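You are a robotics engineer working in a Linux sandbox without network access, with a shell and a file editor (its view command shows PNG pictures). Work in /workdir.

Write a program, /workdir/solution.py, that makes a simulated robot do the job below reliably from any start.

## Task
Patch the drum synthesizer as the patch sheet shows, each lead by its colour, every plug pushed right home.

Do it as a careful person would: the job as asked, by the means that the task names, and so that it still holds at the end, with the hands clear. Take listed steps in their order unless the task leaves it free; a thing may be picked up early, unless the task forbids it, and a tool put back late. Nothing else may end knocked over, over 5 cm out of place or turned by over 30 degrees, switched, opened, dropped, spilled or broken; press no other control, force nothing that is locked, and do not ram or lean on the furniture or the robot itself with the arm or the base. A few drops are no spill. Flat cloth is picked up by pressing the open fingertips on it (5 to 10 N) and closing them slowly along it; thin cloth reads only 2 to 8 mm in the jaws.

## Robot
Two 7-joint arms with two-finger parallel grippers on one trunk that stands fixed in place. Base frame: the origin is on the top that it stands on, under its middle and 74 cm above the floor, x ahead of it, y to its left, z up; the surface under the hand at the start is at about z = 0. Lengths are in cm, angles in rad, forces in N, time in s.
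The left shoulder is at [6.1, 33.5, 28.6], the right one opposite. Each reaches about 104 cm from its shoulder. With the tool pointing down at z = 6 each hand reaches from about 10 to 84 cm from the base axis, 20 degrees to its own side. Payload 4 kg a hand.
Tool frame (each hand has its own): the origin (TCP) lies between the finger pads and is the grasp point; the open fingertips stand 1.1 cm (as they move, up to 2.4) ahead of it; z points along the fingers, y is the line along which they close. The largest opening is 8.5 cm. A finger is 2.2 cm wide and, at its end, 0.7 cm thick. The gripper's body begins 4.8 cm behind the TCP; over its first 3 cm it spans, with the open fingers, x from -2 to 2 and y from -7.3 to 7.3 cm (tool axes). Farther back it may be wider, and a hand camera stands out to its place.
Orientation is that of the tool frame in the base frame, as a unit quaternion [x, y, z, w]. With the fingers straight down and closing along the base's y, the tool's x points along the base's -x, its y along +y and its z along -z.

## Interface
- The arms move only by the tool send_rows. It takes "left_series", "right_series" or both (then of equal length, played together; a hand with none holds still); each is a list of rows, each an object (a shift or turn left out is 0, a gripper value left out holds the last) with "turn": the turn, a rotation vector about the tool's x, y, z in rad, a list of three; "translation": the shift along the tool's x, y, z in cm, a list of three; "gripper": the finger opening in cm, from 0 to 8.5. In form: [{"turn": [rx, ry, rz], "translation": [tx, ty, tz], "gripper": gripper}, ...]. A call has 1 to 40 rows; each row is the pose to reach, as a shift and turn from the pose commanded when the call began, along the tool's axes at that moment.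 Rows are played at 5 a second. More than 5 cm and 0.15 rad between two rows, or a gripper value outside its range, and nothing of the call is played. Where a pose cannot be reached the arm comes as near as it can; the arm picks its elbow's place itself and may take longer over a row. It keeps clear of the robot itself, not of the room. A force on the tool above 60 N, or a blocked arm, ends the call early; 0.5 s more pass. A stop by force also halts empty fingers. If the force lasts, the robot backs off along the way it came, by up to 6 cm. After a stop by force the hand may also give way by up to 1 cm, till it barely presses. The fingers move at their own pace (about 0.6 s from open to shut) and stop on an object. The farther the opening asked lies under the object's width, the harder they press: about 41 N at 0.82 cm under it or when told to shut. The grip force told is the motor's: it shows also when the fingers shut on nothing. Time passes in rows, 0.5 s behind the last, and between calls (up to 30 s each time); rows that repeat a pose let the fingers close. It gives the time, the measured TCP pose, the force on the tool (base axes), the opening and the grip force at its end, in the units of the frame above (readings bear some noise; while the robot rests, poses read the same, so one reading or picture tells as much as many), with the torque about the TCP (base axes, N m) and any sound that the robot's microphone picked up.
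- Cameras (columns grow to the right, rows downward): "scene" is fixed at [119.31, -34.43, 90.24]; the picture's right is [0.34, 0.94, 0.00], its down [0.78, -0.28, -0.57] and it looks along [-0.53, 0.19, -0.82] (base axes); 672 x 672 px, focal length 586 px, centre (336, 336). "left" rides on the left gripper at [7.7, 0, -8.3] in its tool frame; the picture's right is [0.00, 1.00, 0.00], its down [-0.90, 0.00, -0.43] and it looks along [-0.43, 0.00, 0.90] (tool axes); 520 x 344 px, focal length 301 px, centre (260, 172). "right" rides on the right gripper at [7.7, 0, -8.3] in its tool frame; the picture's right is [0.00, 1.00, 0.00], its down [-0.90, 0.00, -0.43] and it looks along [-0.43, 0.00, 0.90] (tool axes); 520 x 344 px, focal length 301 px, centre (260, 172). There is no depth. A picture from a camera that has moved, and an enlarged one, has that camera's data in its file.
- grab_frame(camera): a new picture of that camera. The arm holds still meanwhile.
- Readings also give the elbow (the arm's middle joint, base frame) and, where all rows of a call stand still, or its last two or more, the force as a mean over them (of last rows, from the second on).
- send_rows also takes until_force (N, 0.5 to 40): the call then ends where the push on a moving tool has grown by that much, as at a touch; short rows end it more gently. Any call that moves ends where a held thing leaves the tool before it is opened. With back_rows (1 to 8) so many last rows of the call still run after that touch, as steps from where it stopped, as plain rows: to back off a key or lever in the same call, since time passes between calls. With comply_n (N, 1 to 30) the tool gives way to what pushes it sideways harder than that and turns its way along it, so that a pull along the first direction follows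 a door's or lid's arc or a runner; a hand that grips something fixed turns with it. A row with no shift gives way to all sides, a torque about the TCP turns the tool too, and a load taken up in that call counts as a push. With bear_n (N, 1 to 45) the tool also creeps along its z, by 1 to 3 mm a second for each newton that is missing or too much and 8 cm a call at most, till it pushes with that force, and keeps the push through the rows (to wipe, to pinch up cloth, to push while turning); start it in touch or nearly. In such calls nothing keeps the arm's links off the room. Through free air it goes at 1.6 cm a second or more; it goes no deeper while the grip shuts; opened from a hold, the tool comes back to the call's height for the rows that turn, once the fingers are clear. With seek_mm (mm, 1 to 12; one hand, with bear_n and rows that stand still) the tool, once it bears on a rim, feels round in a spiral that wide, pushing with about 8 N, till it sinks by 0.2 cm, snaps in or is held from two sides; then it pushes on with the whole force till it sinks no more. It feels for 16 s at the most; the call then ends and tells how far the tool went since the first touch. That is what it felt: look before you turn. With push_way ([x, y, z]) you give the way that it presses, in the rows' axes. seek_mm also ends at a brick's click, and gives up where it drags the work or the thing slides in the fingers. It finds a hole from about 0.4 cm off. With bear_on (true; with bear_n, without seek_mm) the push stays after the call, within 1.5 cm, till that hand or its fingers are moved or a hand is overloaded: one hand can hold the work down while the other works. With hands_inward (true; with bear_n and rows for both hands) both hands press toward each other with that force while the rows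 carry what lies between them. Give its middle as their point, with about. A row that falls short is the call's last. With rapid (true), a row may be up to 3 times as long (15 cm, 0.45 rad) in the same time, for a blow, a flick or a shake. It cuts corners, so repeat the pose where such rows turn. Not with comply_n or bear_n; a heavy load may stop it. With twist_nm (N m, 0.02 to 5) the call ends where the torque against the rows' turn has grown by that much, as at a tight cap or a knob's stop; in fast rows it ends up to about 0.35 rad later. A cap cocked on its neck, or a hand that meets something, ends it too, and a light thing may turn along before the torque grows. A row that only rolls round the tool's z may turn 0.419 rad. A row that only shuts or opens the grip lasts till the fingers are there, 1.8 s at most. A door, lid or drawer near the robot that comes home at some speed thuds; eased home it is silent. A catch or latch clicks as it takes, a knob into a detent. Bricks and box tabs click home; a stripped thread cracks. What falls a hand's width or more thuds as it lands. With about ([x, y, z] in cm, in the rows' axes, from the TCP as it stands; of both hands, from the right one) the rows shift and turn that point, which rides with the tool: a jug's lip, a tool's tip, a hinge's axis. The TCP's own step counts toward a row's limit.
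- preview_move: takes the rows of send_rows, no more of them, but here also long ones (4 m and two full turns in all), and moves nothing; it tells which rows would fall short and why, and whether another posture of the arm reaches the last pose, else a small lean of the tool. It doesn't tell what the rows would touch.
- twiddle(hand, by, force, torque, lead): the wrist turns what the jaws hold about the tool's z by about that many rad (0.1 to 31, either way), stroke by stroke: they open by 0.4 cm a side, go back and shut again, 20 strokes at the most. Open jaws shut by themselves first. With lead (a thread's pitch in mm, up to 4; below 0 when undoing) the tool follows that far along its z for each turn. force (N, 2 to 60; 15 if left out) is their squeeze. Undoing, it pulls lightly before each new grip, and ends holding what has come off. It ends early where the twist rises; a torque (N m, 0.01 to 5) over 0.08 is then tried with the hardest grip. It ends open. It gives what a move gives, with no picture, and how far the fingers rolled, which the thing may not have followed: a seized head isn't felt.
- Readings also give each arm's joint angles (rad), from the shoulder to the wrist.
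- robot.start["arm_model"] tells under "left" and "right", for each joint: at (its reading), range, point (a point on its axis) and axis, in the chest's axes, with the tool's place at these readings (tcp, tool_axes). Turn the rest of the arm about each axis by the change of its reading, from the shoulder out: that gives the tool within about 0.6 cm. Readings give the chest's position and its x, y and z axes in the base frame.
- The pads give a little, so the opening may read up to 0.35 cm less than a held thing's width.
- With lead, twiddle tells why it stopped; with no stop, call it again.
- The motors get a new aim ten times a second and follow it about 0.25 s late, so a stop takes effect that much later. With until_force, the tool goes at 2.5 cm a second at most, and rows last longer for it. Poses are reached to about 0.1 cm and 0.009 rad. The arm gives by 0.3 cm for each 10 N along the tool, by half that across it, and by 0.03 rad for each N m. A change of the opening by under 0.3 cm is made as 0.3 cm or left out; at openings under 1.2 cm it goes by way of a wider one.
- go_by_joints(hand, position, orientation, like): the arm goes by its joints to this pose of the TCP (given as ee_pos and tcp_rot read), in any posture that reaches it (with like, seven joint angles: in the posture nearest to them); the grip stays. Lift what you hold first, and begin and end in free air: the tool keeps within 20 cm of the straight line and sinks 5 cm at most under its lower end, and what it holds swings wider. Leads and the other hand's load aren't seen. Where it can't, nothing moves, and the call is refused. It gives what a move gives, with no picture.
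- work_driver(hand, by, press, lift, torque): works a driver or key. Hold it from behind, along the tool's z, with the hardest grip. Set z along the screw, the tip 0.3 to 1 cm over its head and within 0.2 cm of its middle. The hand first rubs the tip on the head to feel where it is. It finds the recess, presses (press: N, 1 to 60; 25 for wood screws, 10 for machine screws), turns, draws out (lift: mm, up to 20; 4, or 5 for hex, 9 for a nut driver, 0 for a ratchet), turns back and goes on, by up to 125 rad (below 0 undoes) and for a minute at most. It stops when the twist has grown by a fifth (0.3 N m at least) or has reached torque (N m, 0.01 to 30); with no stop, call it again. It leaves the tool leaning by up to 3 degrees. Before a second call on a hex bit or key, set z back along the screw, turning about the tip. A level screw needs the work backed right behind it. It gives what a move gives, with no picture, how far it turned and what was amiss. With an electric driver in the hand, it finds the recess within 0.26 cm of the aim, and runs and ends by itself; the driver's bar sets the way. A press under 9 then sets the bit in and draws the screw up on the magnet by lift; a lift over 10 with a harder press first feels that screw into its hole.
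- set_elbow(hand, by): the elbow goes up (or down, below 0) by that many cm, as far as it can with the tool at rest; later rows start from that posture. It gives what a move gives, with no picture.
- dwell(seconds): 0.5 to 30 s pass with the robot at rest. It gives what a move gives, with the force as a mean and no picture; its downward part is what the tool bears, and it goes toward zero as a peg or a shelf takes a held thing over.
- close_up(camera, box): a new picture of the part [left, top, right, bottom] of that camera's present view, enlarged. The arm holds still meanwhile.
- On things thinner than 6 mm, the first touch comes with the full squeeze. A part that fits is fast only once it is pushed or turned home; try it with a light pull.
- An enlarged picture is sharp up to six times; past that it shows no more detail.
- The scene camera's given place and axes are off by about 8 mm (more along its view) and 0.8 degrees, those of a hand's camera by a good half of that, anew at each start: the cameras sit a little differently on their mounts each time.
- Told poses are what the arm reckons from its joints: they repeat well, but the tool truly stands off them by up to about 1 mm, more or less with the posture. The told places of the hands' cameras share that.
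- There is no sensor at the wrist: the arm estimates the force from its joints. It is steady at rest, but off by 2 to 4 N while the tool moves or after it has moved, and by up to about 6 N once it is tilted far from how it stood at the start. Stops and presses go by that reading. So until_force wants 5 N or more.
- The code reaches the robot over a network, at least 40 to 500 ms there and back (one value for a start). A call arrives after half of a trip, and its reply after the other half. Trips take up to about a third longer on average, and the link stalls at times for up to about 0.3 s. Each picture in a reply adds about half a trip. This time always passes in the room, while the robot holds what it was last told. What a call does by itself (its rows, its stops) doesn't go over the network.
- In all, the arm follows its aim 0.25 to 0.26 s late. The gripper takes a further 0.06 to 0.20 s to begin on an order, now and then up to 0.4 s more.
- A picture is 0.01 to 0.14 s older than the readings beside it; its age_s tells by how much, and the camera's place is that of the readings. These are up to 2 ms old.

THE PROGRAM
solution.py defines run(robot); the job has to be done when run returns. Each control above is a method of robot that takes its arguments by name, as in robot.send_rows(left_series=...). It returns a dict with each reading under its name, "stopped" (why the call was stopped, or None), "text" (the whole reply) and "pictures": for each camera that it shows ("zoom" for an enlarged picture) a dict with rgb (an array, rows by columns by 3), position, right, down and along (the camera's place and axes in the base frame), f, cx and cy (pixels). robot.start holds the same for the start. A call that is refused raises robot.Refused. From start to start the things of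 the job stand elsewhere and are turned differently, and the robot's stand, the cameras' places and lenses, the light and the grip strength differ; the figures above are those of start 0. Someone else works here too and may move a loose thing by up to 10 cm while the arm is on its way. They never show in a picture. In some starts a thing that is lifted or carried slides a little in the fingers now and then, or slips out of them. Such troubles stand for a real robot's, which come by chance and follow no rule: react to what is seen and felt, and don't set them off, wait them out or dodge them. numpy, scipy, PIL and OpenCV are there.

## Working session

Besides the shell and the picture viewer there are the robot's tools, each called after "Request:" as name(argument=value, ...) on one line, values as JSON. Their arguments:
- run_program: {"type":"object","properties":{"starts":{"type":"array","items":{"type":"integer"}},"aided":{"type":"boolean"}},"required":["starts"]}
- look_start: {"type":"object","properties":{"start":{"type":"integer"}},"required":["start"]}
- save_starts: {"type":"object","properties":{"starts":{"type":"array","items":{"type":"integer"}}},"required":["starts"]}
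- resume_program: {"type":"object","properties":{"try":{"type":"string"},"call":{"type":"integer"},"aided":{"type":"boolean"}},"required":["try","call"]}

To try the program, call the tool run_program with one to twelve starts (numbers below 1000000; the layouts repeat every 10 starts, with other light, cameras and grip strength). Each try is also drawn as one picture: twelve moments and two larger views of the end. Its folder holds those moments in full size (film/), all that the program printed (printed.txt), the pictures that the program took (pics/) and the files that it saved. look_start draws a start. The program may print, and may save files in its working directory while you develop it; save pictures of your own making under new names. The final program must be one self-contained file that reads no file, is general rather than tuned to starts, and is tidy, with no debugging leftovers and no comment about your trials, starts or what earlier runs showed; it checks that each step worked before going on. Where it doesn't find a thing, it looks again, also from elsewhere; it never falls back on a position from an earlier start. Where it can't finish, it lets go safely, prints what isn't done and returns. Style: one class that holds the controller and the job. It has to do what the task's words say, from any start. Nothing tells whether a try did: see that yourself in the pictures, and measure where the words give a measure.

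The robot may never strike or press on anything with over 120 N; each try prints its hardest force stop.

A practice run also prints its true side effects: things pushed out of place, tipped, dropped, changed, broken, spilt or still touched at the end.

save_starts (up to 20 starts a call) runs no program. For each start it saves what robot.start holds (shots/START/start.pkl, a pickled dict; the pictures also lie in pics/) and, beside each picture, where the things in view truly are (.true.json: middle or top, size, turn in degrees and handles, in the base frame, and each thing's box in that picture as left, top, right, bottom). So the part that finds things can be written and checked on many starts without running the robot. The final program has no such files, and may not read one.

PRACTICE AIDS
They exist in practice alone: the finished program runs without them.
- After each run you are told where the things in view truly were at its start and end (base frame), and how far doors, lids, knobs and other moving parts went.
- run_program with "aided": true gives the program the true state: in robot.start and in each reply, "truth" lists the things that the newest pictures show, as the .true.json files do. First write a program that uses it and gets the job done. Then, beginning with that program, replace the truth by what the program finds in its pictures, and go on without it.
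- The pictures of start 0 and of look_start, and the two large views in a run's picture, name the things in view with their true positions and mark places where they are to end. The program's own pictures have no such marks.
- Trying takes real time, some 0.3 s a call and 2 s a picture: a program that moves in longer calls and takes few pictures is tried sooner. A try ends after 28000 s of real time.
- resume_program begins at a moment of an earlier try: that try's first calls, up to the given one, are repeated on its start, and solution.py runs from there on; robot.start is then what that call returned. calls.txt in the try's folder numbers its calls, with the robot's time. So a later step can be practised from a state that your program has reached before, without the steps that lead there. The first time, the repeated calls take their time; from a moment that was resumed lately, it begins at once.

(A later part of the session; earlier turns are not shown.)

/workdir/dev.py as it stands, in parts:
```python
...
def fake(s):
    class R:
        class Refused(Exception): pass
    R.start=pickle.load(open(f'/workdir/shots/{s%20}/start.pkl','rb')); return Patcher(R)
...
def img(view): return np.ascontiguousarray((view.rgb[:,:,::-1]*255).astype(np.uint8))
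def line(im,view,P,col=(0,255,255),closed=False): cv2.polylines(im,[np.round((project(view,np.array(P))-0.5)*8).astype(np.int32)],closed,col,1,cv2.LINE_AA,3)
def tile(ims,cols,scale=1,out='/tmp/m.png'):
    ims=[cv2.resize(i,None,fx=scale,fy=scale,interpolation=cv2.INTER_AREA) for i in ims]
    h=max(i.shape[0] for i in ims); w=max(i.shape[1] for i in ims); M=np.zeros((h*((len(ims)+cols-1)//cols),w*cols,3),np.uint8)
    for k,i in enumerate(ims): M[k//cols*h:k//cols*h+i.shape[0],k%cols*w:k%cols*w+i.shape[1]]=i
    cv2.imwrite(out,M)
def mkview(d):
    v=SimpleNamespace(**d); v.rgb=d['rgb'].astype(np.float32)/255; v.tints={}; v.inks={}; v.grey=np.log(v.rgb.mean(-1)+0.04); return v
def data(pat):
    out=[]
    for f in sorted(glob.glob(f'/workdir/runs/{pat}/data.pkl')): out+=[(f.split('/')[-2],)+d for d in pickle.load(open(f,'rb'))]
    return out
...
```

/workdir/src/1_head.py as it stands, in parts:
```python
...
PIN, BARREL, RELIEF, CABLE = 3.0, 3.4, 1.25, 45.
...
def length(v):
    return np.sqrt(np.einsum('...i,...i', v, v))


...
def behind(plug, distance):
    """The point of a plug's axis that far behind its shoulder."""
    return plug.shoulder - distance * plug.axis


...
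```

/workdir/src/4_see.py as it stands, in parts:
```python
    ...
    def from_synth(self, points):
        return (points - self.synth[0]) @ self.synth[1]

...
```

Request:
run_program(starts=[50,51,52,53,54,55,56,57,58,59])

```text
start 50: the program ran to its end; ended at 1613 s after 783 calls; force stops 2, the hardest at 60 N; side effects: none; picture: runs/024_start50/film.png
truly, at the start (base frame, cm): red jack lead middle [68.1, -39.9, 0.3]; red jack plug middle [80.9, -32.0, 0.7], turned 134.0 degrees; red jack plug middle [78.0, -28.9, 0.7], turned 134.0 degrees; blue jack lead middle [25.0, 13.7, 1.4]; blue jack plug middle [37.0, 22.7, 1.8], turned 135.0 degrees; blue jack plug middle [34.0, 25.7, 1.8], turned 135.0 degrees; yellow jack lead middle [39.1, -0.5, 1.4]; yellow jack plug middle [51.1, 8.5, 1.8], turned 135.0 degrees; yellow jack plug middle [48.2, 11.5, 1.8], turned 135.0 degrees; white jack lead middle [75.3, -40.8, 0.8]; white jack plug middle [89.7, -37.2, 0.7], turned 112.0 degrees; white jack plug middle [88.1, -33.3, 0.7], turned 112.0 degrees; orange jack lead middle [61.2, -58.5, 0.3]; orange jack plug middle [71.3, -47.4, 0.7], turned 146.0 degrees; orange jack plug middle [67.9, -45.1, 0.7], turned 146.0 degrees; green jack lead middle [32.1, 6.6, 1.4]
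truly, at the end (base frame, cm): red jack lead middle [64.5, -17.3, 10.1]; red jack plug middle [65.5, -26.1, 7.5], turned 10.0 degrees; red jack plug middle [56.4, -8.2, 7.5], turned -62.0 degrees; blue jack lead middle [56.6, -19.9, 11.4]; blue jack plug middle [64.6, -16.2, 7.5], turned -12.0 degrees; blue jack plug middle [62.8, -23.4, 7.5], turned -136.0 degrees; yellow jack lead middle [64.5, -20.0, 9.2]; yellow jack plug middle [60.1, -20.8, 7.5], turned 91.0 degrees; yellow jack plug middle [59.2, -10.9, 7.5], turned -143.0 degrees; white jack lead middle [55.5, -20.9, 10.1]; white jack plug middle [57.4, -18.1, 7.5], turned -165.0 degrees; white jack plug middle [61.9, -13.5, 7.5], turned 17.0 degrees; orange jack lead middle [48.7, -11.0, 12.5]; orange jack plug middle [53.7, -5.6, 7.5], turned 104.0 degrees; orange jack plug middle [54.7, -15.4, 7.5], turned -132.0 degrees; green jack lead middle [52.5, -12.8, 8.9]
The orange lead: the fingers did not close on the cable.
All leads are patched.

start 51: the program ran to its end; ended at 1564 s after 840 calls; force stops 0; side effects: none; picture: runs/024_start51/film.png
truly, at the start (base frame, cm): red jack lead middle [84.6, 5.4, 0.4]; red jack plug middle [86.9, 20.2, 0.7], turned 179.0 degrees; red jack plug middle [82.7, 20.2, 0.7], turned 179.0 degrees; blue jack lead middle [17.9, 23.2, 1.4]; blue jack plug middle [20.1, 38.0, 1.8], turned 180.0 degrees; blue jack plug middle [15.9, 38.0, 1.8], turned 180.0 degrees; yellow jack lead middle [37.9, 23.0, 1.4]; yellow jack plug middle [40.1, 37.9, 1.8], turned 180.0 degrees; yellow jack plug middle [35.9, 37.9, 1.8], turned 180.0 degrees; white jack lead middle [96.4, -5.0, 0.3]; white jack plug middle [100.9, 9.3, 0.7], turned 171.0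 degrees; white jack plug middle [96.8, 10.0, 0.7], turned 171.0 degrees; orange jack lead middle [89.7, 13.9, 0.3]; orange jack plug middle [98.7, 24.9, 0.7], turned 153.0 degrees; orange jack plug middle [96.0, 28.3, 0.7], turned 149.0 degrees; green jack lead middle [27.9, 23.1, 1.4]
truly, at the end (base frame, cm): red jack lead middle [68.7, 31.7, 8.9]; red jack plug middle [55.9, 29.9, 7.5], turned 95.0 degrees; red jack plug middle [74.8, 23.4, 7.5], turned -141.0 degrees; blue jack lead middle [50.6, 26.4, 13.0]; blue jack plug middle [38.0, 32.2, 1.8], turned -7.0 degrees; blue jack plug middle [67.3, 29.8, 7.5], turned 0.0 degrees; yellow jack lead middle [68.4, 22.3, 11.4]; yellow jack plug middle [67.2, 23.4, 7.5], turned 87.0 degrees; yellow jack plug middle [59.7, 29.9, 7.5], turned -179.0 degrees; white jack lead middle [66.6, 22.0, 10.4]; white jack plug middle [63.4, 29.8, 7.5], turned 29.0 degrees; white jack plug middle [63.4, 23.5, 7.5], turned -88.0 degrees; orange jack lead middle [51.9, 19.9, 10.6]; orange jack plug middle [52.0, 29.9, 7.5], turned -151.0 degrees; orange jack plug middle [59.6, 23.5, 7.5], turned 159.0 degrees; green jack lead middle [48.7, 19.9, 11.2]
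truly, parts that move: drum synthesizer tempo knob turns from 0 (shut) to 270 (open) degrees: 100 at the start, 100 to 100 on the way, 100 at the end; drum synthesizer volume knob turns from 0 (shut) to 270 (open) degrees: 130 at the start, 130 to 130 on the way, 130 at the end; drum synthesizer tune knob turns from 0 (shut) to 270 (open) degrees: 160 at the start, 160 to 160 on the way, 160 at the end; drum synthesizer decay knob turns from 0 (shut) to 270 (open) degrees: 70 at the start, 70 to 70 on the way, 70 at the end
The white lead: no plug was found within reach.
The white lead: no plug was found within reach.
The blue lead: the plug has to be taken anew.
The blue lead: there is no clear way.
The blue lead: there is no clear way.
Taking stock: there is no clear way.
The blue lead: there is no clear way.
The blue lead: there is no clear way.
Taking stock: there is no clear way.
The blue lead: there is no clear way.
The blue lead: there is no clear way.
Taking stock: there is no clear way.
The blue lead: there is no clear way.
The blue lead: there is no clear way.
Taking stock: there is no clear way.
The blue lead: there is no clear way.
Taking stock: there is no clear way.
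Inspecting: there is no clear way.
Inspecting: there is no clear way.
Inspecting: there is no clear way.
Inspecting: there is no clear way.
Stopped: there is no clear way.
Not done: blue.

start 52: the program ran to its end; ended at 1181 s after 741 calls; force stops 0; side effects: none; picture: runs/024_start52/film.png
truly, at the start (base frame, cm): red jack lead middle [60.2, -52.7, 0.3]; red jack plug middle [72.2, -43.6, 0.7], turned 135.0 degrees; red jack plug middle [69.2, -40.7, 0.7], turned 135.0 degrees; blue jack lead middle [26.4, 9.5, 1.4]; blue jack plug middle [38.7, 18.1, 1.8], turned 133.0 degrees; blue jack plug middle [35.8, 21.2, 1.8], turned 133.0 degrees; yellow jack lead middle [40.1, -5.2, 1.4]; yellow jack plug middle [52.4, 3.5, 1.8], turned 133.0 degrees; yellow jack plug middle [49.5, 6.6, 1.8], turned 133.0 degrees; white jack lead middle [78.6, -49.4, 0.3]; white jack plug middle [83.0, -35.0, 0.7], turned 171.0 degrees; white jack plug middle [78.8, -34.4, 0.7], turned 171.0 degrees; orange jack lead middle [60.9, -61.6, 0.3]; orange jack plug middle [73.9, -54.1, 0.7], turned 128.0 degrees; orange jack plug middle [71.3, -50.7, 0.7], turned 128.0 degrees; green jack lead middle [33.3, 2.2, 1.4]
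truly, at the end (base frame, cm): red jack lead middle [64.1, -44.1, 4.8]; red jack plug middle [68.0, -36.4, 7.5], turned -170.0 degrees; red jack plug middle [77.4, -37.7, 0.7], turned -82.0 degrees; blue jack lead middle [65.0, -25.1, 10.3]; blue jack plug middle [67.8, -26.5, 7.5], turned -167.0 degrees; blue jack plug middle [65.5, -33.5, 7.5], turned -40.0 degrees; yellow jack lead middle [57.4, -27.0, 10.4]; yellow jack plug middle [62.8, -20.8, 7.5], turned -163.0 degrees; yellow jack plug middle [63.0, -30.7, 7.5], turned -139.0 degrees; white jack lead middle [67.2, -32.8, 12.5]; white jack plug middle [65.3, -23.6, 7.5], turned -33.0 degrees; white jack plug middle [60.5, -27.8, 7.5], turned -43.0 degrees; orange jack lead middle [56.7, -23.8, 14.0]; orange jack plug middle [57.8, -15.0, 7.5], turned -105.0 degrees; orange jack plug middle [58.0, -25.0, 7.5], turned -45.0 degrees; green jack lead middle [49.4, -20.3, 9.2]
The red lead: its plug lies where it cannot be taken.
The red lead: the fingers did not close on the cable.
The red lead: something is under the fingers.
The red lead: its plug lies where it cannot be taken.
The red lead: its plug lies where it cannot be taken.
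The red lead: its plug lies where it cannot be taken.
The red lead: its plug lies where it cannot be taken.
The red lead: its plug lies where it cannot be taken.
The red lead: its plug lies where it cannot be taken.
Not done: red.

start 53: the program ran to its end; ended at 1330 s after 710 calls; force stops 0; side effects: none; picture: runs/024_start53/film.png
truly, at the start (base frame, cm): red jack lead middle [71.5, -46.5, 0.3]; red jack plug middle [84.8, -42.1, 0.7], turned 101.0 degrees; red jack plug middle [84.0, -37.9, 0.7], turned 101.0 degrees; blue jack lead middle [28.7, 4.0, 1.4]; blue jack plug middle [40.9, 12.9, 1.8], turned 134.0 degrees; blue jack plug middle [37.9, 15.9, 1.8], turned 134.0 degrees; yellow jack lead middle [42.7, -10.3, 1.4]; yellow jack plug middle [54.8, -1.4, 1.8], turned 134.0 degrees; yellow jack plug middle [51.9, 1.6, 1.8], turned 134.0 degrees; white jack lead middle [65.5, -73.0, 0.3]; white jack plug middle [78.1, -64.8, 0.7], turned 131.0 degrees; white jack plug middle [75.3, -61.6, 0.7], turned 131.0 degrees; orange jack lead middle [68.9, -62.7, 0.3]; orange jack plug middle [80.5, -52.8, 0.7], turned 145.0 degrees; orange jack plug middle [77.1, -50.4, 0.7], turned 145.0 degrees; green jack lead middle [35.7, -3.1, 1.4]
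truly, at the end (base frame, cm): red jack lead middle [69.5, -25.9, 9.2]; red jack plug middle [68.8, -36.3, 7.5], turned -157.0 degrees; red jack plug middle [60.1, -18.2, 7.5], turned -80.0 degrees; blue jack lead middle [64.3, -22.5, 9.9]; blue jack plug middle [68.0, -26.4, 7.5], turned -165.0 degrees; blue jack plug middle [65.0, -35.0, 7.4], turned -45.0 degrees; yellow jack lead middle [56.6, -28.0, 10.8]; yellow jack plug middle [63.4, -30.8, 7.5], turned -136.0 degrees; yellow jack plug middle [62.7, -20.9, 7.5], turned -152.0 degrees; white jack lead middle [60.1, -32.5, 9.8]; white jack plug middle [65.4, -23.6, 7.5], turned -166.0 degrees; white jack plug middle [60.8, -28.1, 7.5], turned 1.0 degrees; orange jack lead middle [65.5, -19.4, 7.8]; orange jack plug middle [57.5, -15.5, 7.5], turned 148.0 degrees; orange jack plug middle [58.2, -25.4, 7.5], turned -148.0 degrees; green jack lead middle [51.5, -22.9, 10.2]
The blue lead: the plug slipped out of the fingers.
The blue lead: something is under the fingers.
The blue lead: something is under the fingers.
The blue lead: something is under the fingers.
The blue lead: the fingers did not close on the barrel.
The blue lead: its plug lies where it cannot be taken.
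The blue lead: its plug lies where it cannot be taken.
The blue lead: its plug lies where it cannot be taken.
The blue lead: its plug lies where it cannot be taken.
Not done: blue.

start 54: the program ran to its end; ended at 1214 s after 660 calls; force stops 0; side effects: none; picture: runs/024_start54/film.png
truly, at the start (base frame, cm): red jack lead middle [70.8, -63.3, 0.3]; red jack plug middle [82.8, -54.3, 0.7], turned 135.0 degrees; red jack plug middle [79.8, -51.3, 0.7], turned 135.0 degrees; blue jack lead middle [37.3, -1.3, 1.4]; blue jack plug middle [49.4, 7.5, 1.8], turned 134.0 degrees; blue jack plug middle [46.5, 10.5, 1.8], turned 134.0 degrees; yellow jack lead middle [51.2, -15.7, 1.4]; yellow jack plug middle [63.4, -6.9, 1.8], turned 134.0 degrees; yellow jack plug middle [60.4, -3.9, 1.8], turned 134.0 degrees; white jack lead middle [87.8, -61.5, 0.3]; white jack plug middle [94.0, -47.6, 0.7], turned 164.0 degrees; white jack plug middle [89.8, -46.8, 0.7], turned 164.0 degrees; orange jack lead middle [84.5, -74.2, 0.4]; orange jack plug middle [91.8, -61.1, 0.7], turned 159.0 degrees; orange jack plug middle [87.9, -59.5, 0.7], turned 160.0 degrees; green jack lead middle [44.3, -8.5, 1.4]
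truly, at the end (base frame, cm): red jack lead middle [68.9, -35.5, 8.9]; red jack plug middle [77.2, -41.8, 7.5], turned -156.0 degrees; red jack plug middle [68.6, -23.7, 7.5], turned -61.0 degrees; blue jack lead middle [83.2, -34.8, 9.3]; blue jack plug middle [76.5, -31.9, 7.5], turned -30.0 degrees; blue jack plug middle [74.6, -39.1, 7.5], turned -90.0 degrees; yellow jack lead middle [66.4, -31.5, 18.9]; yellow jack plug middle [71.9, -36.3, 7.5], turned -178.0 degrees; yellow jack plug middle [71.2, -26.5, 7.5], turned -44.0 degrees; white jack lead middle [67.9, -37.3, 9.4]; white jack plug middle [73.9, -29.2, 7.5], turned -151.0 degrees; white jack plug middle [69.3, -33.6, 7.5], turned -13.0 degrees; orange jack lead middle [61.0, -27.8, 18.2]; orange jack plug middle [66.6, -30.9, 7.5], turned 178.0 degrees; orange jack plug middle [65.9, -21.0, 7.5], turned 77.0 degrees; green jack lead middle [62.6, -23.2, 11.3]
The orange lead: a cable holds the hand.
All leads are patched.

start 55: the program ran to its end; ended at 2611 s after 1544 calls; force stops 0; side effects: none; picture: runs/024_start55/film.png
truly, at the start (base frame, cm): red jack lead middle [54.7, -50.9, 0.3]; red jack plug middle [66.8, -42.0, 0.7], turned 134.0 degrees; red jack plug middle [63.9, -39.0, 0.7], turned 134.0 degrees; blue jack lead middle [25.0, 13.7, 1.4]; blue jack plug middle [37.0, 22.7, 1.8], turned 135.0 degrees; blue jack plug middle [34.0, 25.7, 1.8], turned 135.0 degrees; yellow jack lead middle [39.1, -0.5, 1.4]; yellow jack plug middle [51.1, 8.5, 1.8], turned 135.0 degrees; yellow jack plug middle [48.2, 11.5, 1.8], turned 135.0 degrees; white jack lead middle [68.7, -60.7, 0.4]; white jack plug middle [79.6, -50.4, 0.7], turned 141.0 degrees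; white jack plug middle [76.3, -47.7, 0.7], turned 141.0 degrees; orange jack lead middle [76.9, -46.0, 0.3]; orange jack plug middle [87.2, -35.1, 0.7], turned 145.0 degrees; orange jack plug middle [83.8, -32.7, 0.7], turned 145.0 degrees; green jack lead middle [32.1, 6.6, 1.4]
truly, at the end (base frame, cm): red jack lead middle [74.6, -16.1, 8.2]; red jack plug middle [63.4, -11.4, 7.4], turned 174.0 degrees; red jack plug middle [75.2, -27.6, 7.0], turned -142.0 degrees; blue jack lead middle [66.1, -24.6, 10.3]; blue jack plug middle [72.7, -18.0, 7.2], turned -153.0 degrees; blue jack plug middle [72.1, -25.4, 7.1], turned -137.0 degrees; yellow jack lead middle [62.5, -24.4, 8.0]; yellow jack plug middle [73.0, -26.9, 7.0], turned 161.0 degrees; yellow jack plug middle [66.5, -13.6, 7.3], turned 1.0 degrees; white jack lead middle [66.9, -43.6, 0.3]; white jack plug middle [81.4, -51.3, 0.7], turned 81.0 degrees; white jack plug middle [79.9, -31.8, 0.7], turned 124.0 degrees; orange jack lead middle [67.4, -30.5, 5.4]; orange jack plug middle [62.8, -18.8, 7.3], turned 17.0 degrees; orange jack plug middle [85.4, -29.4, 0.7], turned -51.0 degrees; green jack lead middle [58.3, -11.5, 10.1]
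The yellow lead: the plug slipped out of the fingers.
The yellow lead: the hand met something.
The yellow lead: its plug lies where it cannot be taken.
The orange lead: the plug slipped out of the fingers.
The white lead: the fingers did not close on the cable.
The white lead: it is out of reach.
The white lead: the fingers did not close on the cable.
The orange lead: its plug lies where it cannot be taken.
The orange lead: its plug lies where it cannot be taken.
The orange lead: its plug lies where it cannot be taken.
The yellow lead: the fingers did not close on the barrel.
The yellow lead: the fingers did not close on the barrel.
The yellow lead: the fingers did not close on the cable.
The orange lead: its plug lies where it cannot be taken.
The orange lead: its plug lies where it cannot be taken.
The orange lead: its plug lies where it cannot be taken.
The white lead: the fingers did not close on the cable.
The white lead: the fingers did not close on the cable.
The white lead: the fingers did not close on the cable.
The yellow lead: the fingers did not close on the cable.
The yellow lead: the fingers did not close on the barrel.
The yellow lead: the fingers did not close on the cable.
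The orange lead: its plug lies where it cannot be taken.
The orange lead: its plug lies where it cannot be taken.
The orange lead: its plug lies where it cannot be taken.
The white lead: the fingers did not close on the cable.
The white lead: the fingers did not close on the cable.
The white lead: the fingers did not close on the cable.
The green lead: the plug has to be taken anew.
The green lead: the fingers did not close on the barrel.
The green lead: the plug has to be taken anew.
Not done: orange, yellow, green, white.

start 56: the program ran to its end; ended at 1267 s after 684 calls; force stops 0; side effects: none; picture: runs/024_start56/film.png
truly, at the start (base frame, cm): red jack lead middle [63.5, -42.3, 0.3]; red jack plug middle [75.5, -33.4, 0.7], turned 134.0 degrees; red jack plug middle [72.6, -30.4, 0.7], turned 134.0 degrees; blue jack lead middle [25.0, 13.7, 1.4]; blue jack plug middle [37.0, 22.7, 1.8], turned 135.0 degrees; blue jack plug middle [34.0, 25.7, 1.8], turned 135.0 degrees; yellow jack lead middle [39.1, -0.5, 1.4]; yellow jack plug middle [51.1, 8.5, 1.8], turned 135.0 degrees; yellow jack plug middle [48.2, 11.5, 1.8], turned 135.0 degrees; white jack lead middle [71.4, -57.6, 0.4]; white jack plug middle [82.7, -47.7, 0.8], turned 139.0 degrees; white jack plug middle [79.1, -44.7, 0.7], turned 142.0 degrees; orange jack lead middle [81.2, -49.3, 0.3]; orange jack plug middle [87.6, -35.7, 0.7], turned 163.0 degrees; orange jack plug middle [83.6, -34.4, 0.7], turned 163.0 degrees; green jack lead middle [32.1, 6.6, 1.4]
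truly, at the end (base frame, cm): red jack lead middle [65.7, -16.3, 9.8]; red jack plug middle [65.6, -26.1, 7.5], turned -161.0 degrees; red jack plug middle [56.7, -8.1, 7.5], turned -64.0 degrees; blue jack lead middle [71.8, -18.2, 10.5]; blue jack plug middle [64.8, -16.3, 7.5], turned -13.0 degrees; blue jack plug middle [63.0, -23.4, 7.5], turned -45.0 degrees; yellow jack lead middle [53.0, -17.0, 11.8]; yellow jack plug middle [60.3, -20.8, 7.5], turned -121.0 degrees; yellow jack plug middle [59.4, -10.8, 7.6], turned -153.0 degrees; white jack lead middle [65.7, -22.7, 11.5]; white jack plug middle [62.1, -13.5, 7.5], turned 150.0 degrees; white jack plug middle [57.6, -18.1, 7.5], turned -136.0 degrees; orange jack lead middle [61.5, -17.4, 10.9]; orange jack plug middle [54.1, -5.5, 7.5], turned -158.0 degrees; orange jack plug middle [54.9, -15.4, 7.5], turned -152.0 degrees; green jack lead middle [47.6, -12.4, 10.2]
The red lead: the fingers did not close on the cable.
The red lead: the plug has to be taken anew.
All leads are patched.

start 57: the program ran to its end; ended at 1130 s after 585 calls; force stops 0; side effects: none; picture: runs/024_start57/film.png
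truly, at the start (base frame, cm): red jack lead middle [60.2, -52.7, 0.3]; red jack plug middle [72.2, -43.6, 0.7], turned 135.0 degrees; red jack plug middle [69.2, -40.7, 0.7], turned 135.0 degrees; blue jack plug middle [38.0, 16.7, 1.8], turned 135.0 degrees; blue jack plug middle [35.0, 19.7, 1.8], turned 135.0 degrees; yellow jack lead middle [40.0, -6.5, 1.4]; yellow jack plug middle [52.1, 2.5, 1.8], turned 135.0 degrees; yellow jack plug middle [49.1, 5.5, 1.8], turned 135.0 degrees; white jack lead middle [79.6, -53.6, 0.3]; white jack plug middle [89.4, -42.4, 0.7], turned 149.0 degrees; white jack plug middle [85.9, -39.9, 0.7], turned 145.0 degrees; orange jack lead middle [75.3, -63.2, 0.4]; orange jack plug middle [81.0, -49.2, 0.7], turned 158.0 degrees; orange jack plug middle [77.2, -48.5, 0.7], turned 164.0 degrees; green jack lead middle [33.0, 0.7, 1.4]; green jack plug middle [45.0, 9.6, 1.8], turned 135.0 degrees
truly, at the end (base frame, cm): red jack lead middle [65.3, -26.8, 9.3]; red jack plug middle [66.4, -32.2, 7.5], turned -166.0 degrees; red jack plug middle [57.5, -14.2, 7.5], turned -78.0 degrees; blue jack lead middle [70.2, -30.0, 9.6]; blue jack plug middle [65.6, -22.3, 7.5], turned -16.0 degrees; blue jack plug middle [63.7, -29.5, 7.5], turned -30.0 degrees; yellow jack lead middle [54.6, -21.9, 11.6]; yellow jack plug middle [61.0, -26.7, 7.5], turned -147.0 degrees; yellow jack plug middle [60.2, -16.9, 7.5], turned -150.0 degrees; white jack lead middle [56.1, -26.4, 9.6]; white jack plug middle [58.4, -24.1, 7.5], turned -89.0 degrees; white jack plug middle [62.9, -19.6, 7.5], turned -171.0 degrees; orange jack lead middle [63.4, -16.9, 9.0]; orange jack plug middle [54.9, -11.5, 7.5], turned 148.0 degrees; orange jack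 plug middle [55.7, -21.4, 7.5], turned -133.0 degrees; green jack lead middle [48.1, -18.6, 10.4]
All leads are patched.

start 58: the program ran to its end; ended at 1422 s after 797 calls; force stops 0; side effects: none; picture: runs/024_start58/film.png
truly, at the start (base frame, cm): red jack lead middle [60.2, -45.6, 0.3]; red jack plug middle [72.2, -36.6, 0.7], turned 135.0 degrees; red jack plug middle [69.2, -33.6, 0.7], turned 135.0 degrees; blue jack lead middle [25.0, 13.7, 1.4]; blue jack plug middle [37.0, 22.7, 1.8], turned 135.0 degrees; blue jack plug middle [34.0, 25.7, 1.8], turned 135.0 degrees; yellow jack lead middle [39.1, -0.5, 1.4]; yellow jack plug middle [51.1, 8.5, 1.8], turned 135.0 degrees; yellow jack plug middle [48.2, 11.5, 1.8], turned 135.0 degrees; white jack lead middle [79.6, -49.3, 0.3]; white jack plug middle [89.3, -37.9, 0.7], turned 147.0 degrees; white jack plug middle [85.8, -35.6, 0.7], turned 147.0 degrees; orange jack lead middle [58.5, -58.7, 0.3]; orange jack plug middle [70.1, -49.2, 0.7], turned 137.0 degrees; orange jack plug middle [67.0, -46.3, 0.7], turned 137.0 degrees; green jack lead middle [32.1, 6.6, 1.4]
truly, at the end (base frame, cm): red jack lead middle [67.1, -21.5, 9.4]; red jack plug middle [68.9, -28.3, 7.5], turned -165.0 degrees; red jack plug middle [59.2, -10.7, 7.5], turned -63.0 degrees; blue jack lead middle [62.5, -27.7, 10.1]; blue jack plug middle [67.6, -18.4, 7.5], turned -134.0 degrees; blue jack plug middle [66.1, -25.7, 7.5], turned 148.0 degrees; yellow jack lead middle [55.4, -19.7, 9.1]; yellow jack plug middle [62.0, -13.3, 7.5], turned 9.0 degrees; yellow jack plug middle [63.3, -23.1, 7.5], turned -137.0 degrees; white jack lead middle [67.4, -24.9, 13.1]; white jack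 plug middle [60.5, -20.6, 7.5], turned 120.0 degrees; white jack plug middle [64.8, -15.8, 7.5], turned -150.0 degrees; orange jack lead middle [49.4, -13.3, 10.9]; orange jack plug middle [57.7, -18.0, 7.5], turned -47.0 degrees; orange jack plug middle [56.4, -8.2, 7.5], turned 140.0 degrees; green jack lead middle [48.8, -14.6, 9.7]
The red lead: its plug lies where it cannot be taken.
The red lead: the fingers did not close on the cable.
The orange lead: the plug slipped out of the fingers.
The orange lead: the plug slipped out of the fingers.
The orange lead: no plug was found within reach.
All leads are patched.

start 59: the program ran to its end; ended at 1183 s after 676 calls; force stops 0; side effects: none; picture: runs/024_start59/film.png
truly, at the start (base frame, cm): red jack lead middle [89.1, 15.0, 0.3]; red jack plug middle [89.0, 29.8, 0.7], turned -172.0 degrees; red jack plug middle [84.8, 29.5, 0.7], turned -171.0 degrees; blue jack lead middle [17.7, 23.5, 1.4]; blue jack plug middle [19.8, 38.3, 1.8], turned -180.0 degrees; blue jack plug middle [15.6, 38.3, 1.8], turned -180.0 degrees; yellow jack lead middle [37.8, 23.5, 1.4]; yellow jack plug middle [39.8, 38.4, 1.8], turned -180.0 degrees; yellow jack plug middle [35.6, 38.4, 1.8], turned -180.0 degrees; white jack lead middle [100.3, 18.7, 0.3]; white jack plug middle [101.2, 33.7, 0.7], turned -175.0 degrees; white jack plug middle [97.0, 33.4, 0.7], turned -175.0 degrees; orange jack lead middle [87.3, 3.2, 0.4]; orange jack plug middle [88.9, 18.1, 0.7], turned -178.0 degrees; orange jack plug middle [84.6, 18.0, 0.7], turned -178.0 degrees; green jack lead middle [27.8, 23.5, 1.4]
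truly, at the end (base frame, cm): red jack lead middle [69.3, 25.8, 11.9]; red jack plug middle [55.6, 30.5, 7.5], turned 48.0 degrees; red jack plug middle [74.6, 24.2, 7.5], turned -112.0 degrees; blue jack lead middle [62.1, 22.2, 13.1]; blue jack plug middle [67.0, 30.5, 7.5], turned -178.0 degrees; blue jack plug middle [70.8, 24.1, 7.5], turned -119.0 degrees; yellow jack lead middle [58.2, 21.5, 9.1]; yellow jack plug middle [67.0, 24.1, 7.5], turned 92.0 degrees; yellow jack plug middle [59.4, 30.5, 7.5], turned -179.0 degrees; white jack lead middle [59.6, 27.0, 11.8]; white jack plug middle [63.2, 24.1, 7.5], turned 44.0 degrees; white jack plug middle [63.2, 30.5, 7.5], turned -164.0 degrees; orange jack lead middle [60.9, 32.1, 8.7]; orange jack plug middle [51.8, 30.5, 7.5], turned 139.0 degrees; orange jack plug middle [59.4, 24.1, 7.5], turned -75.0 degrees; green jack lead middle [49.7, 20.2, 10.6]
truly, parts that move: drum synthesizer tempo knob turns from 0 (shut) to 270 (open) degrees: 100 at the start, 100 to 100 on the way, 100 at the end; drum synthesizer tune knob turns from 0 (shut) to 270 (open) degrees: 160 at the start, 160 to 160 on the way, 160 at the end; drum synthesizer volume knob turns from 0 (shut) to 270 (open) degrees: 130 at the start, 130 to 130 on the way, 130 at the end
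All leads are patched.
```

```bash
cd /workdir; ./brief.sh 024_start51 024_start52 024_start53 | sed -E 's/ B20:[-0-9.]*//g; s/ B28:[-0-9.]*//g; s/ B3[26]:[-0-9.]*//g; s/ B15:[-0-9.]*//g' | cut -c1-420
```

```text
## 024_start51 REST REST 
28#23 red0 (-21,5)@270 NIP2.9 k-44 t7 LAY_DOWN (-29,-10)@150/-10 g0.2 b56/1.2 b57/1.0 b27/1.2 J0@301 b28/1.1 t6:-0.1 SNAP36 
165#84 red1 (-30,-14)@245 g0.5 b58/1.6 b60/1.7 b19/1.7 J13@271 b19/1.6 t6:-1.1 SNAP28 
237#126 orange2 (-35,-3)@240 g1.8 k-30 b45/1.1 b46/1.3 b19/1.3 J4@256 b20/1.2 t6:-1.1 SNAP28 
317#167 orange3 (-30,-3)@211/-9 g0.3 b58/1.4 b60/1.4 b26/1.3 J14@301 b27/1.3 t6:-1.2 SNAP28 
394#210 white4 (-36,16)@260 NIP5.9 k-128 LAY_DOWN (28,4)@236/-10 g0.7 b54/1.4 b55/1.4 b16/1.4 J3@271 b17/1.5 SNAP20 
532#277 white5 NONE REST NONE NONE NONE NONE NONE NONE !!no plug was found within reach. 
661#337 white5 REST NONE NONE NONE NONE NONE !!no plug was found within reach. REST TRACK moved [ 0.04 -0.01 0. ] 0.0 STOCK 5 
761#391 white5 (-1,13)@194 NIP2.1 LAY_DOWN (29,8)@289 g0.3 b60/1.3 b60/1.3 b23/1.4 J11@271 b17/1.3 t6:0.1 b40/1.3 b25/1.4 J11@271 b13/1.1 t6:0.1 b32/1.1 b29/1.2 J11@301 b30/1.0 t6:-0.9 SNAP36 
982#490 yellow6 (25,-12)@276 g0.3 b58/1.4 b56/1.5 b29/1.4 J12@271 b30/1.5 SNAP20 
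1056#529 yellow7 (20,-12)@279/-9 g1.5 b89/1.4 b88/1.4 b49/1.7 J2@271 b52/1.6 t6:-0.1 SNAP20 
1139#572 green8 (31,-12)@270 g0.8 b48/1.4 b47/1.5 b17/1.5 J15@301 b18/1.6 t6:-0.4 SNAP15 
1214#612 green9 (37,-11)@322 g0.2 b55/1.2 b54/1.3 b23/1.4 J5@271 b24/1.6 SNAP28 
1287#654 blue10 (42,-12)@270 g2.1 b37/1.3 b39/1.5 b13/1.4 J10@271 b23/1.7 t6:-0.4 PUSH_NECK B30:-5.32 B45:-5.35 b43/2.6 !!the plug has to be taken anew. LAY_DOWN t7:-1.9 
1412#718 blue10 NONE NONE REST STOP:heard None thud [32.9 4.5 23.8] w2.41 THUD (23,-4)@220 g1.5 b71/1.6 b70/1.9 b28/1.8 J10@271 b27/1.9 t6:-1.2 SNAP28 
1507#771 blue11 NONE REST !!there is no clear way. 
1520#781 blue11 !!there is no clear way. REST !!there is no clear way. 
1525#788 blue11 !!there is no clear way. 
1528#793 blue11 !!there is no clear way. REST !!there is no clear way. 
1534#800 blue11 !!there is no clear way. 
1537#805 blue11 !!there is no clear way. REST !!there is no clear way. 
1542#812 blue11 !!there is no clear way. 
1545#817 blue11 !!there is no clear way. REST !!there is no clear way. 
1550#824 blue11 !!there is no clear way. REST !!there is no clear way. !!there is no clear way. !!there is no clear way. !!there is no clear way. !!there is no clear way. GAPS None PROUD set() REST !!there is no clear way. !!blue. END 11 cpu 68
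## 024_start52 REST REST 
33#23 red0 (-26,6)@272 g0.1 b60/1.5 b61/1.6 b20/1.6 J0@332 b22/1.6 t6:-1.2 SNAP20 
94#61 red1 (-21,-0)@251 !!its plug lies where it cannot be taken. 
103#71 red1 (-21,-0)@251 NIP5.9 k74 !!the fingers did not close on the cable. REST TRACK moved [0.28 0.08 0. ] 1.2 STOCK 1 
142#95 red1 (-21,-0)@246 NIP2.1 k37 LAY_DOWN FORCE 17 after leap [-26. 7. 14.] t7:0.1 (-26,2)@247 g0.9 t7 !!something is under the fingers. TRACK moved [ 2.41 -4.72 0. ] -3.0 
206#131 yellow1 (27,-12)@272 g0.2 b63/1.5 b63/1.6 b32/1.6 J12@333 b33/1.6 t6:-0.2 SNAP36 
276#174 yellow2 (30,-12)@321 g0.2 b59/1.4 b59/1.4 b21/1.5 J2@3 b22/1.6 t6:-0.1 SNAP28 
346#218 green3 (37,-12)@272 g0.2 b63/1.6 b65/1.7 b26/1.7 J15@333 b27/1.8 t6:-1.1 SNAP36 
413#260 green4 (40,-9)@330 g0.2 b55/1.5 b56/1.6 b21/1.5 J5@3 b21/1.6 t6:-1.2 SNAP28 
481#304 blue5 (47,-12)@272 g0.3 b62/1.6 b64/1.7 b27/1.7 J10@333 b28/1.8 SNAP28 
553#348 blue6 (23,-7)@352/-34 g0.2 b61/1.4 b60/1.4 b21/1.6 J1@348 b39/1.7 b22/1.7 J1@93 b23/1.8 t6:-1.1 SNAP28 
663#410 white7 (-22,-10)@310 NIP0.8 k-30 LAY_DOWN (-32,-9)@227 g0.2 b60/1.2 b58/1.4 b24/1.5 J11@333 b26/1.5 t6:-0.2 PUSH_NECK B30:-2.63 SNAP45 B45:-3.33 
793#476 white8 (-18,-17)@262 g0.3 b66/1.5 b67/1.4 b34/1.4 J3@318 b36/1.4 t6:-1.1 SNAP36 
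865#518 orange9 REST (-26,10)@266 g0.2 b60/1.4 b60/1.7 b22/1.6 J4@93 b22/1.6 SNAP20 t8 t12 t8 t12 t8 t12 
988#581 orange10 NONE REST NONE (-21,-0)@194/-52 g1.4 b33/1.5 b33/1.5 b16/1.6 J14@348 b17/1.6 t6:-1.2 SNAP28 
1094#646 red11 (-21,-4)@238 !!its plug lies where it cannot be taken. REST TRACK moved [0.09 0.02 0. ] 0.0 STOCK 11 
1108#661 red11 (-21,-4)@237 !!its plug lies where it cannot be taken. 
1117#670 red11 (-21,-4)@238 !!its plug lies where it cannot be taken. REST TRACK moved [0. 0. 0.] 0.0 STOCK 11 
1126#684 red11 (-21,-4)@238 !!its plug lies where it cannot be taken. 
1134#693 red11 (-21,-4)@238 !!its plug lies where it cannot be taken. REST TRACK moved [-0. -0. 0.] 0.0 STOCK 11 
1142#707 red11 (-21,-4)@237 !!its plug lies where it cannot be taken. REST TRACK moved [ 0. -0. 0.] 0.0 STOCK 11 GAPS {} PROUD set() REST !!red. END 11 cpu 46
## 024_start53 REST REST 
33#23 red0 (-29,-5)@237 g0.1 b60/1.4 b61/1.5 b20/1.6 J0@331 b21/1.8 SNAP28 
109#62 red1 (-25,-8)@252 g0.3 b60/1.7 b62/1.7 b18/1.7 J13@331 b20/2.0 t6:-1.1 SNAP36 
182#105 orange2 (-29,6)@281 g0.1 b61/1.5 b62/1.5 b20/1.6 J4@346 b20/1.7 SNAP20 
265#149 orange3 (-29,-12)@222 g0.3 b63/1.5 b62/1.6 b21/1.6 J14@331 b22/1.7 t6:-1.2 SNAP20 
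343#193 white4 (-36,15)@267 g0.2 b59/1.4 b58/1.3 b22/1.5 J3@136 b23/1.7 t6:-1.1 SNAP28 
434#238 white5 (-26,-6)@244 g0.3 b61/1.3 b60/1.3 b27/1.4 J11@331 b29/1.4 SNAP28 
521#284 yellow6 (26,-12)@270 g0.4 b63/1.5 b63/1.6 b31/1.7 J12@346 b35/1.9 t6:-0.9 SNAP36 
608#329 yellow7 (20,-12)@280 g2.9 k30 b87/1.3 b86/1.3 b46/1.3 J2@136 b47/1.6 t6:-0.2 SNAP28 
702#378 green8 (32,-12)@270 g0.2 b64/1.6 b65/1.7 b28/1.9 J15@346 b29/2.2 t6:-1.2 SNAP28 
779#419 green9 (38,-11)@325 g0.2 b65/1.4 b67/1.4 b28/1.6 J5@1 b31/1.8 t6:-1.0 SNAP28 
856#462 blue10 (42,-12)@270 g0.3 b63/1.6 b63/1.7 b24/1.7 J10@331 b25/1.9 SNAP28 
937#506 blue11 (22,-10)@3 g2.2 b82/1.6 b80/1.6 b53/1.4 J1@106 b52/1.6 t6:-0.1 PUSH_NECK !!the plug slipped out of the fingers. 
1041#555 blue11 (-10,6)@92/-15 g1.5 t7 !!something is under the fingers. REST TRACK moved [-0.01 0. 0. ] 0.0 STOCK 11 
1089#579 blue11 (-10,5)@92/-15 g2.4 t7 !!something is under the fingers. 
1133#595 blue11 (-10,6)@92/-14 g1.8 t7 !!something is under the fingers. REST TRACK moved [0.01 0. 0. ] 0.0 STOCK 11 
1180#617 blue11 (-10,6)@92/-14 g2.1 t7 !!the fingers did not close on the barrel. 
1213#634 blue11 (-10,6)@91 !!its plug lies where it cannot be taken. REST TRACK moved [-0. -0. 0.] 0.0 STOCK 11 
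1236#649 blue11 (-10,6)@91 !!its plug lies where it cannot be taken. 
1251#658 blue11 (-10,6)@91 !!its plug lies where it cannot be taken. REST TRACK moved [-0. 0. 0.] 0.0 STOCK 11 
1264#672 blue11 (-10,6)@91 !!its plug lies where it cannot be taken. REST TRACK moved [ 0. -0. 0.] 0.0 STOCK 11 GAPS {} PROUD set() REST !!blue. END 11 cpu 44
```

```bash
cd /workdir && ./brief.sh 024_start55 | sed -E 's/ B20:[-0-9.]*//g; s/ B28:[-0-9.]*//g; s/ B3[26]:[-0-9.]*//g; s/ B15:[-0-9.]*//g' | cut -c1-420 | head -18; cat pics.py; ls runs/024_start52/film | tr '\n' ' '
```

```text
## 024_start55 REST REST 
31#24 red0 (-21,13)@270 g0.2 t7 b67/2.1 b67/2.4 b15/2.4 J0@330 b16/2.5 t6:-1.2 SNAP20 
93#61 red1 (-30,2)@199/-10 g0.3 b60/1.6 b61/1.5 b22/1.7 J13@345 b23/1.7 t6:-1.2 SNAP28 
163#106 green2 (31,-12)@270 g0.2 b64/1.6 b64/1.6 b33/1.7 J15@0 b34/1.7 t6:-0.3 SNAP28 
231#145 green3 (36,-11)@315 g0.2 b56/1.5 b57/1.6 b21/1.5 J5@0 b22/1.7 SNAP20 
297#189 blue4 (41,-12)@270 g0.3 b64/1.6 b64/1.7 b32/1.7 J10@330 b35/1.7 t6:-1.2 SNAP20 t8 
380#234 blue5 (16,-5)@1/-13 NIP0.8 k-26 LAY_DOWN t7:-6.7 (30,-11)@357/-11 g0.1 b60/1.2 b59/1.2 b23/1.4 J1@330 b24/1.4 SNAP20 
497#299 yellow6 (26,-12)@271 g0.4 b63/1.7 b63/1.7 b33/1.7 J12@120 b34/1.8 t6:-1.2 PUSH_NECK B30:-2.68 B45:-2.99 b34/1.5 SWEEP t6:-1.3 SNAP28 
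615#363 yellow7 (20,-12)@283 g2.8 b86/1.5 b83/1.4 b44/1.6 J2@30 b41/1.5 t6:-0.2 PUSH_NECK !!the plug slipped out of the fingers. 
709#410 yellow7 (-5,4)@28/20 NIP2.5 k-140 t15:5.4 !!the hand met something. t8:5.5 LAY_DOWN STOP:heard None pop tip 11.21 [-18. 1.4 11.5]:11.2 POP REST TRACK moved [ 7.94 -4.29 0. ] 11.3 STOCK 6 
770#443 yellow6 (-12,5)@303 !!its plug lies where it cannot be taken. 
780#452 blue6 (-17,15)@236/-10 g0.2 b60/1.7 b62/1.6 b24/1.6 J1@349 b23/1.7 t6:-0.4 SNAP36 
867#501 orange7 (-26,1)@269 g2.4 b51/1.7 b56/1.7 b18/1.6 J4@139 b20/1.7 t6:-0.2 PUSH_NECK !!the plug slipped out of the fingers. 
966#554 white7 (-18,2)@254 NIP1.5 !!the fingers did not close on the cable. 
1011#577 white7 (-19,2)@249 REST RAKE_IN !!it is out of reach. REST TRACK moved [ 0.02 -0.05 0. ] 0.0 STOCK 7 
1031#603 white7 (-18,2)@253 NIP1.9 t7 !!the fingers did not close on the cable. 
1068#621 orange7 NONE (-17,-12)@277 REST (1,1)@194/-11 g0.8 b43/2.3 b45/1.6 b46/1.6 b22/1.7 J4@139 b22/1.7 t6:-0.1 PUSH_NECK B30:-2.56 B45:-3.23 b27/1.9 SWEEP t6:-0.0 SNAP36 t8 t8 
1253#714 orange8 (-20,-3)@265/-12 !!its plug lies where it cannot be taken. 
import sys,glob,json,os
run,a,b=sys.argv[1],float(sys.argv[2]),float(sys.argv[3])
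calls=[l.split() for l in open(f'/workdir/runs/{run}/calls.txt') if l[:1].isdigit() or l[:1]==' ']
T=[float(c[1]) for c in calls if c[3] in('grab_frame','close_up')]
F=[f for f in sorted(glob.glob(f'/workdir/runs/{run}/pics/*.png'),key=lambda f:int(os.path.basename(f).split('_')[0])) if not os.path.basename(f).startswith('000_')]
print(' '.join(f for f,t in zip(F,T) if a<=t<=b and (len(sys.argv)<5 or any(k in f for k in sys.argv[4:]))))
00_0s.png 01_153s.png 02_458s.png 03_663s.png 04_840s.png 05_1039s.png 06_1108s.png 07_1126s.png 08_1134s.png 09_1143s.png 10_1178s.png 11_1181s.png 
```

```bash
cd /workdir && ./brief.sh 024_start50 024_start54 024_start56 024_start57 024_start58 024_start59 | sed -E 's/ B20:[-0-9.]*//g; s/ B28:[-0-9.]*//g; s/ B3[26]:[-0-9.]*//g; s/ B15:[-0-9.]*//g' | grep -E '##|!!|NONE|POP|STOP|FORCE|GAPS|SWEEP|THUD|t8|t1[025]|NIP' | cut -c1-460
```

```text
## 024_start50 REST REST 
547#282 red6 (-24,-4)@271 NIP0.7 t7 LAY_DOWN (-26,-3)@298 g0.2 b62/1.5 b62/1.4 b23/1.4 J0@135 b22/1.6 SNAP36 
766#385 orange8 (-28,14)@281 g0.1 b61/1.4 b62/1.5 b18/1.5 J4@360 b18/1.7 t6:-1.2 PUSH_NECK B30:-2.67 B45:-2.99 b17/1.5 SWEEP t6:-1.3 PUSH_NECK B30:-2.64 B45:-2.92 b19/1.7 SWEEP t6:-0.2 PUSH_NECK B30:-2.62 B45:-3.01 b21/1.6 SWEEP t6:-0.0 SNAP28 
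1002#493 orange9 (-21,12)@103 NIP7.7 k-109 t7 !!the fingers did not close on the cable. 
1045#510 orange9 (-22,12)@106 g5.6 b91/1.4 b90/1.4 b50/1.4 J14@60 b55/1.4 t6:0.1 SNAP28 t8 
1275#612 blue11 (30,-11)@2 g0.2 b60/1.5 b59/1.6 b21/1.6 J1@344 b22/1.8 PUSH_NECK B30:-2.77 SNAP45 B45:-2.96 REST TRACK moved [0.01 0.01 0. ] 0.0 STOCK 12 GAPS {1: 0.5} PROUD {1} RESEAT J1@89 PUSH_NECK B30:-2.64 B45:-3.01 REST TRACK moved [ 0.01 -0. 0. ] 0.0 STOCK 12 GAPS {1: 0.45} PROUD {1} RESEAT J1@89 STOP:heard None pop tip 2.50 [-9.6 4.3 9.2] w:2.5 POP b26/1.8 SWEEP PUSH_NECK B30:-2.84 SNAP45 B45:-3.29 REST TRACK moved [0.04 0.02 0. ] 0.0 STOCK 12 REST
## 024_start54 REST REST 
95#64 red1 (-26,6)@210 g0.5 b67/1.7 b66/1.7 t15:-2.8 b31/1.8 J13@346 b33/1.9 t6:-1.1 SNAP28 
165#107 orange2 (-33,7)@297 NIP3.4 k-50 LAY_DOWN (34,8)@336 g0.1 b62/1.4 b61/1.5 b29/1.5 J14@346 b30/1.4 t6:-1.2 SNAP20 
271#164 orange3 (7,14)@173 NIP2.4 k-32 LAY_DOWN t7:-4.3 (26,9)@122 g0.1 b59/1.6 b61/1.6 t15:-2.9 b25/1.8 J4@1 b28/1.9 t6:-1.1 SNAP28 t8 t8 t8 t12 t8 t12 t8 t8 t8 !!a cable holds the hand. 
457#249 white4 t8 t8 t8 t8 (-25,-3)@301 NIP1.9 k-43 LAY_DOWN t7:-1.9 (-37,5)@216/-9 g0.4 b46/1.3 b46/1.3 t15:-3.7 b21/1.4 J3@121 b24/1.6 SNAP20 
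1096#589 blue11 (29,-10)@1 g0.2 b58/1.6 b58/1.8 b31/1.8 J1@91 b32/1.8 t6:-1.2 SNAP20 REST TRACK moved [-0.04 -0.06 0. ] 0.3 STOCK 12 GAPS {} PROUD set() REST !!All leads are patched. END 12 cpu 38
## 024_start56 REST REST 
105#61 red1 (-21,-4)@254 NIP3.2 k74 STOP:the held thing left the tool; the comman !!the fingers did not close on the cable. 
142#79 red1 (-21,-4)@254 g2.1 b69/2.4 b69/2.7 !!the plug has to be taken anew. LAY_DOWN REST TRACK moved [-0.01 0.11 0. ] 0.3 STOCK 1 
924#503 blue10 (41,-12)@270 g0.3 b64/1.5 b65/1.6 b31/1.6 J10@120 b38/1.8 t6:-0.1 PUSH_NECK B30:-2.78 B45:-2.97 b38/1.6 SWEEP t6:-0.1 SNAP36 
1060#572 blue11 (29,-11)@2 g0.2 b54/1.4 b54/1.5 b32/1.7 J1@90 b33/1.8 t6:-0.2 SNAP36 REST TRACK moved [ 0.09 -0.14 0. ] -0.3 STOCK 12 GAPS {0: -0.2, 12: 0.15} PROUD {12} RESEAT J12@90 PUSH_NECK B30:-2.40 B45:-2.46 REST TRACK moved [0.01 0. 0. ] 0.0 STOCK 12 GAPS {0: -0.1, 12: 0.1} PROUD set() REST !!All leads are patched. END 12 cpu 37
## 024_start57 REST REST 
989#513 blue11 (29,-14)@359 g0.2 b59/1.4 b61/1.4 b20/1.5 J1@330 b22/1.6 t6:-1.2 SNAP28 REST TRACK moved [0.03 0. 0. ] 0.0 STOCK 12 GAPS {} PROUD set() REST !!All leads are patched. END 12 cpu 33
## 024_start58 REST REST 
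104#62 red1 (-20,-2)@257 !!its plug lies where it cannot be taken. 
114#72 red1 (-20,-2)@257 NIP3.1 k36 !!the fingers did not close on the cable. REST TRACK moved [0. 0.01 0. ] 0.0 STOCK 1 
150#95 red1 (-21,-2)@255 NIP2.7 k39 LAY_DOWN FORCE 14 after leap [-26. 1. 13.] t7:3.6 (-28,-5)@223 g0.7 b67/1.8 b67/1.9 TRACK moved [ 2.77 -2.62 0. ] 2.5 b26/2.0 J13@343 b28/2.1 t6:-0.3 SNAP28 
425#242 orange4 (-24,17)@269 g0.1 b60/1.5 b61/1.6 b17/1.6 J4@358 b12/1.5 t6:-0.0 PUSH_NECK !!the plug slipped out of the fingers. 
668#378 blue6 (45,-14)@268 g0.3 b63/1.6 b64/1.8 b24/1.8 J10@343 b25/1.9 t6:0.2 PUSH_NECK B30:-2.62 B45:-2.99 b27/1.6 SWEEP SNAP28 
789#443 blue7 NONE REST (24,-8)@344/-32 g0.1 b61/1.4 b63/1.5 b16/1.4 J1@328 b17/1.6 SNAP28 
969#544 orange9 (3,-2)@294 g1.3 b82/1.9 b79/2.2 b2/2.4 J14@268 b3/2.4 t6:-1.2 SNAP28 !!the plug slipped out of the fingers. 
1044#583 orange9 NONE REST NONE NONE NONE NONE NONE !!no plug was found within reach. REST TRACK moved [0.03 0.06 0. ] 0.0 STOCK 10 
1212#678 white11 (-34,-7)@190/-11 g0.3 b56/1.2 b56/1.2 b19/1.3 J3@343 b11/1.4 t6:0.0 PUSH_NECK SNAP30 REST TRACK moved [0.03 0.01 0. ] 0.0 STOCK 12 GAPS {2: -0.2, 10: 0.5} PROUD {10} RESEAT J10@133 PUSH_NECK B30:-2.77 B45:-3.10 REST TRACK moved [ 0.02 -0. 0. ] 0.0 STOCK 12 GAPS {} PROUD set() REST !!All leads are patched. END 12 cpu 51
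## 024_start59 REST REST 
149#104 orange2 (-24,8)@270 NIP3.1 k-59 LAY_DOWN (-28,-10)@150 g0.5 b50/1.2 b51/1.2 b29/1.3 J4@330 b30/1.2 t6:-1.2 PUSH_NECK B30:-2.66 B45:-3.01 b27/1.5 SWEEP t6:-0.1 SNAP28 
386#232 red4 (-23,-3)@280 NIP4.1 k-63 LAY_DOWN (-30,-11)@141 g0.2 b51/1.3 b51/1.4 b25/1.5 J0@300 b26/1.6 t6:-1.2 SNAP28 
579#335 white6 (-36,-7)@275 NIP4.3 k-60 LAY_DOWN (-40,-10)@188 g0.9 b44/1.3 b44/1.4 b18/1.4 J11@270 b35/1.4 b18/1.6 J11@270 b18/1.6 SNAP20 t8 
1040#585 blue11 (29,-11)@359/-10 g0.4 b61/1.4 b59/1.5 b21/1.5 J1@285 b22/1.6 PUSH_NECK B30:-2.91 B45:-3.09 b22/1.6 SWEEP t6:-0.7 SNAP28 REST TRACK moved [ 0.06 -0.05 0. ] 0.0 STOCK 12 GAPS {0: -0.15, 4: -0.3, 12: -0.25, 14: -0.3} PROUD set() REST !!All leads are patched. END 12 cpu 41
```

```bash
cd /workdir && cat > t31.py <<'E'
from dev import *
# tile examine views: args RUN:index-of-lying-entry ...
ims=[]
for a in sys.argv[1:]:
    r,x,y=a.split(':'); L=[d for d in data('024_start'+r) if d[1]=='lying' and d[3] is not None]
    P=fake(0)
    for d in L:
        P.synth=d[6][0]
        if length(P.from_synth(d[3].shoulder)[:2]-[float(x),float(y)])<1.2:
            v=mkview(d[5][0]); im=img(v); line(im,v,[behind(d[3],-PIN),behind(d[3],BARREL)],(255,0,255)); line(im,v,d[3].cable); cv2.putText(im,a,(5,20),0,0.7,(255,255,255),2); ims.append(im); break
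tile(ims,3,0.8)
E
python3 t31.py 52:-21:0 52:-21:-4 56:-21:-4 58:-20:-2 55:-18:2 55:-20:-3 53:-10:6 50:-21:12 55:-5:4
```

```text
(no output)
```

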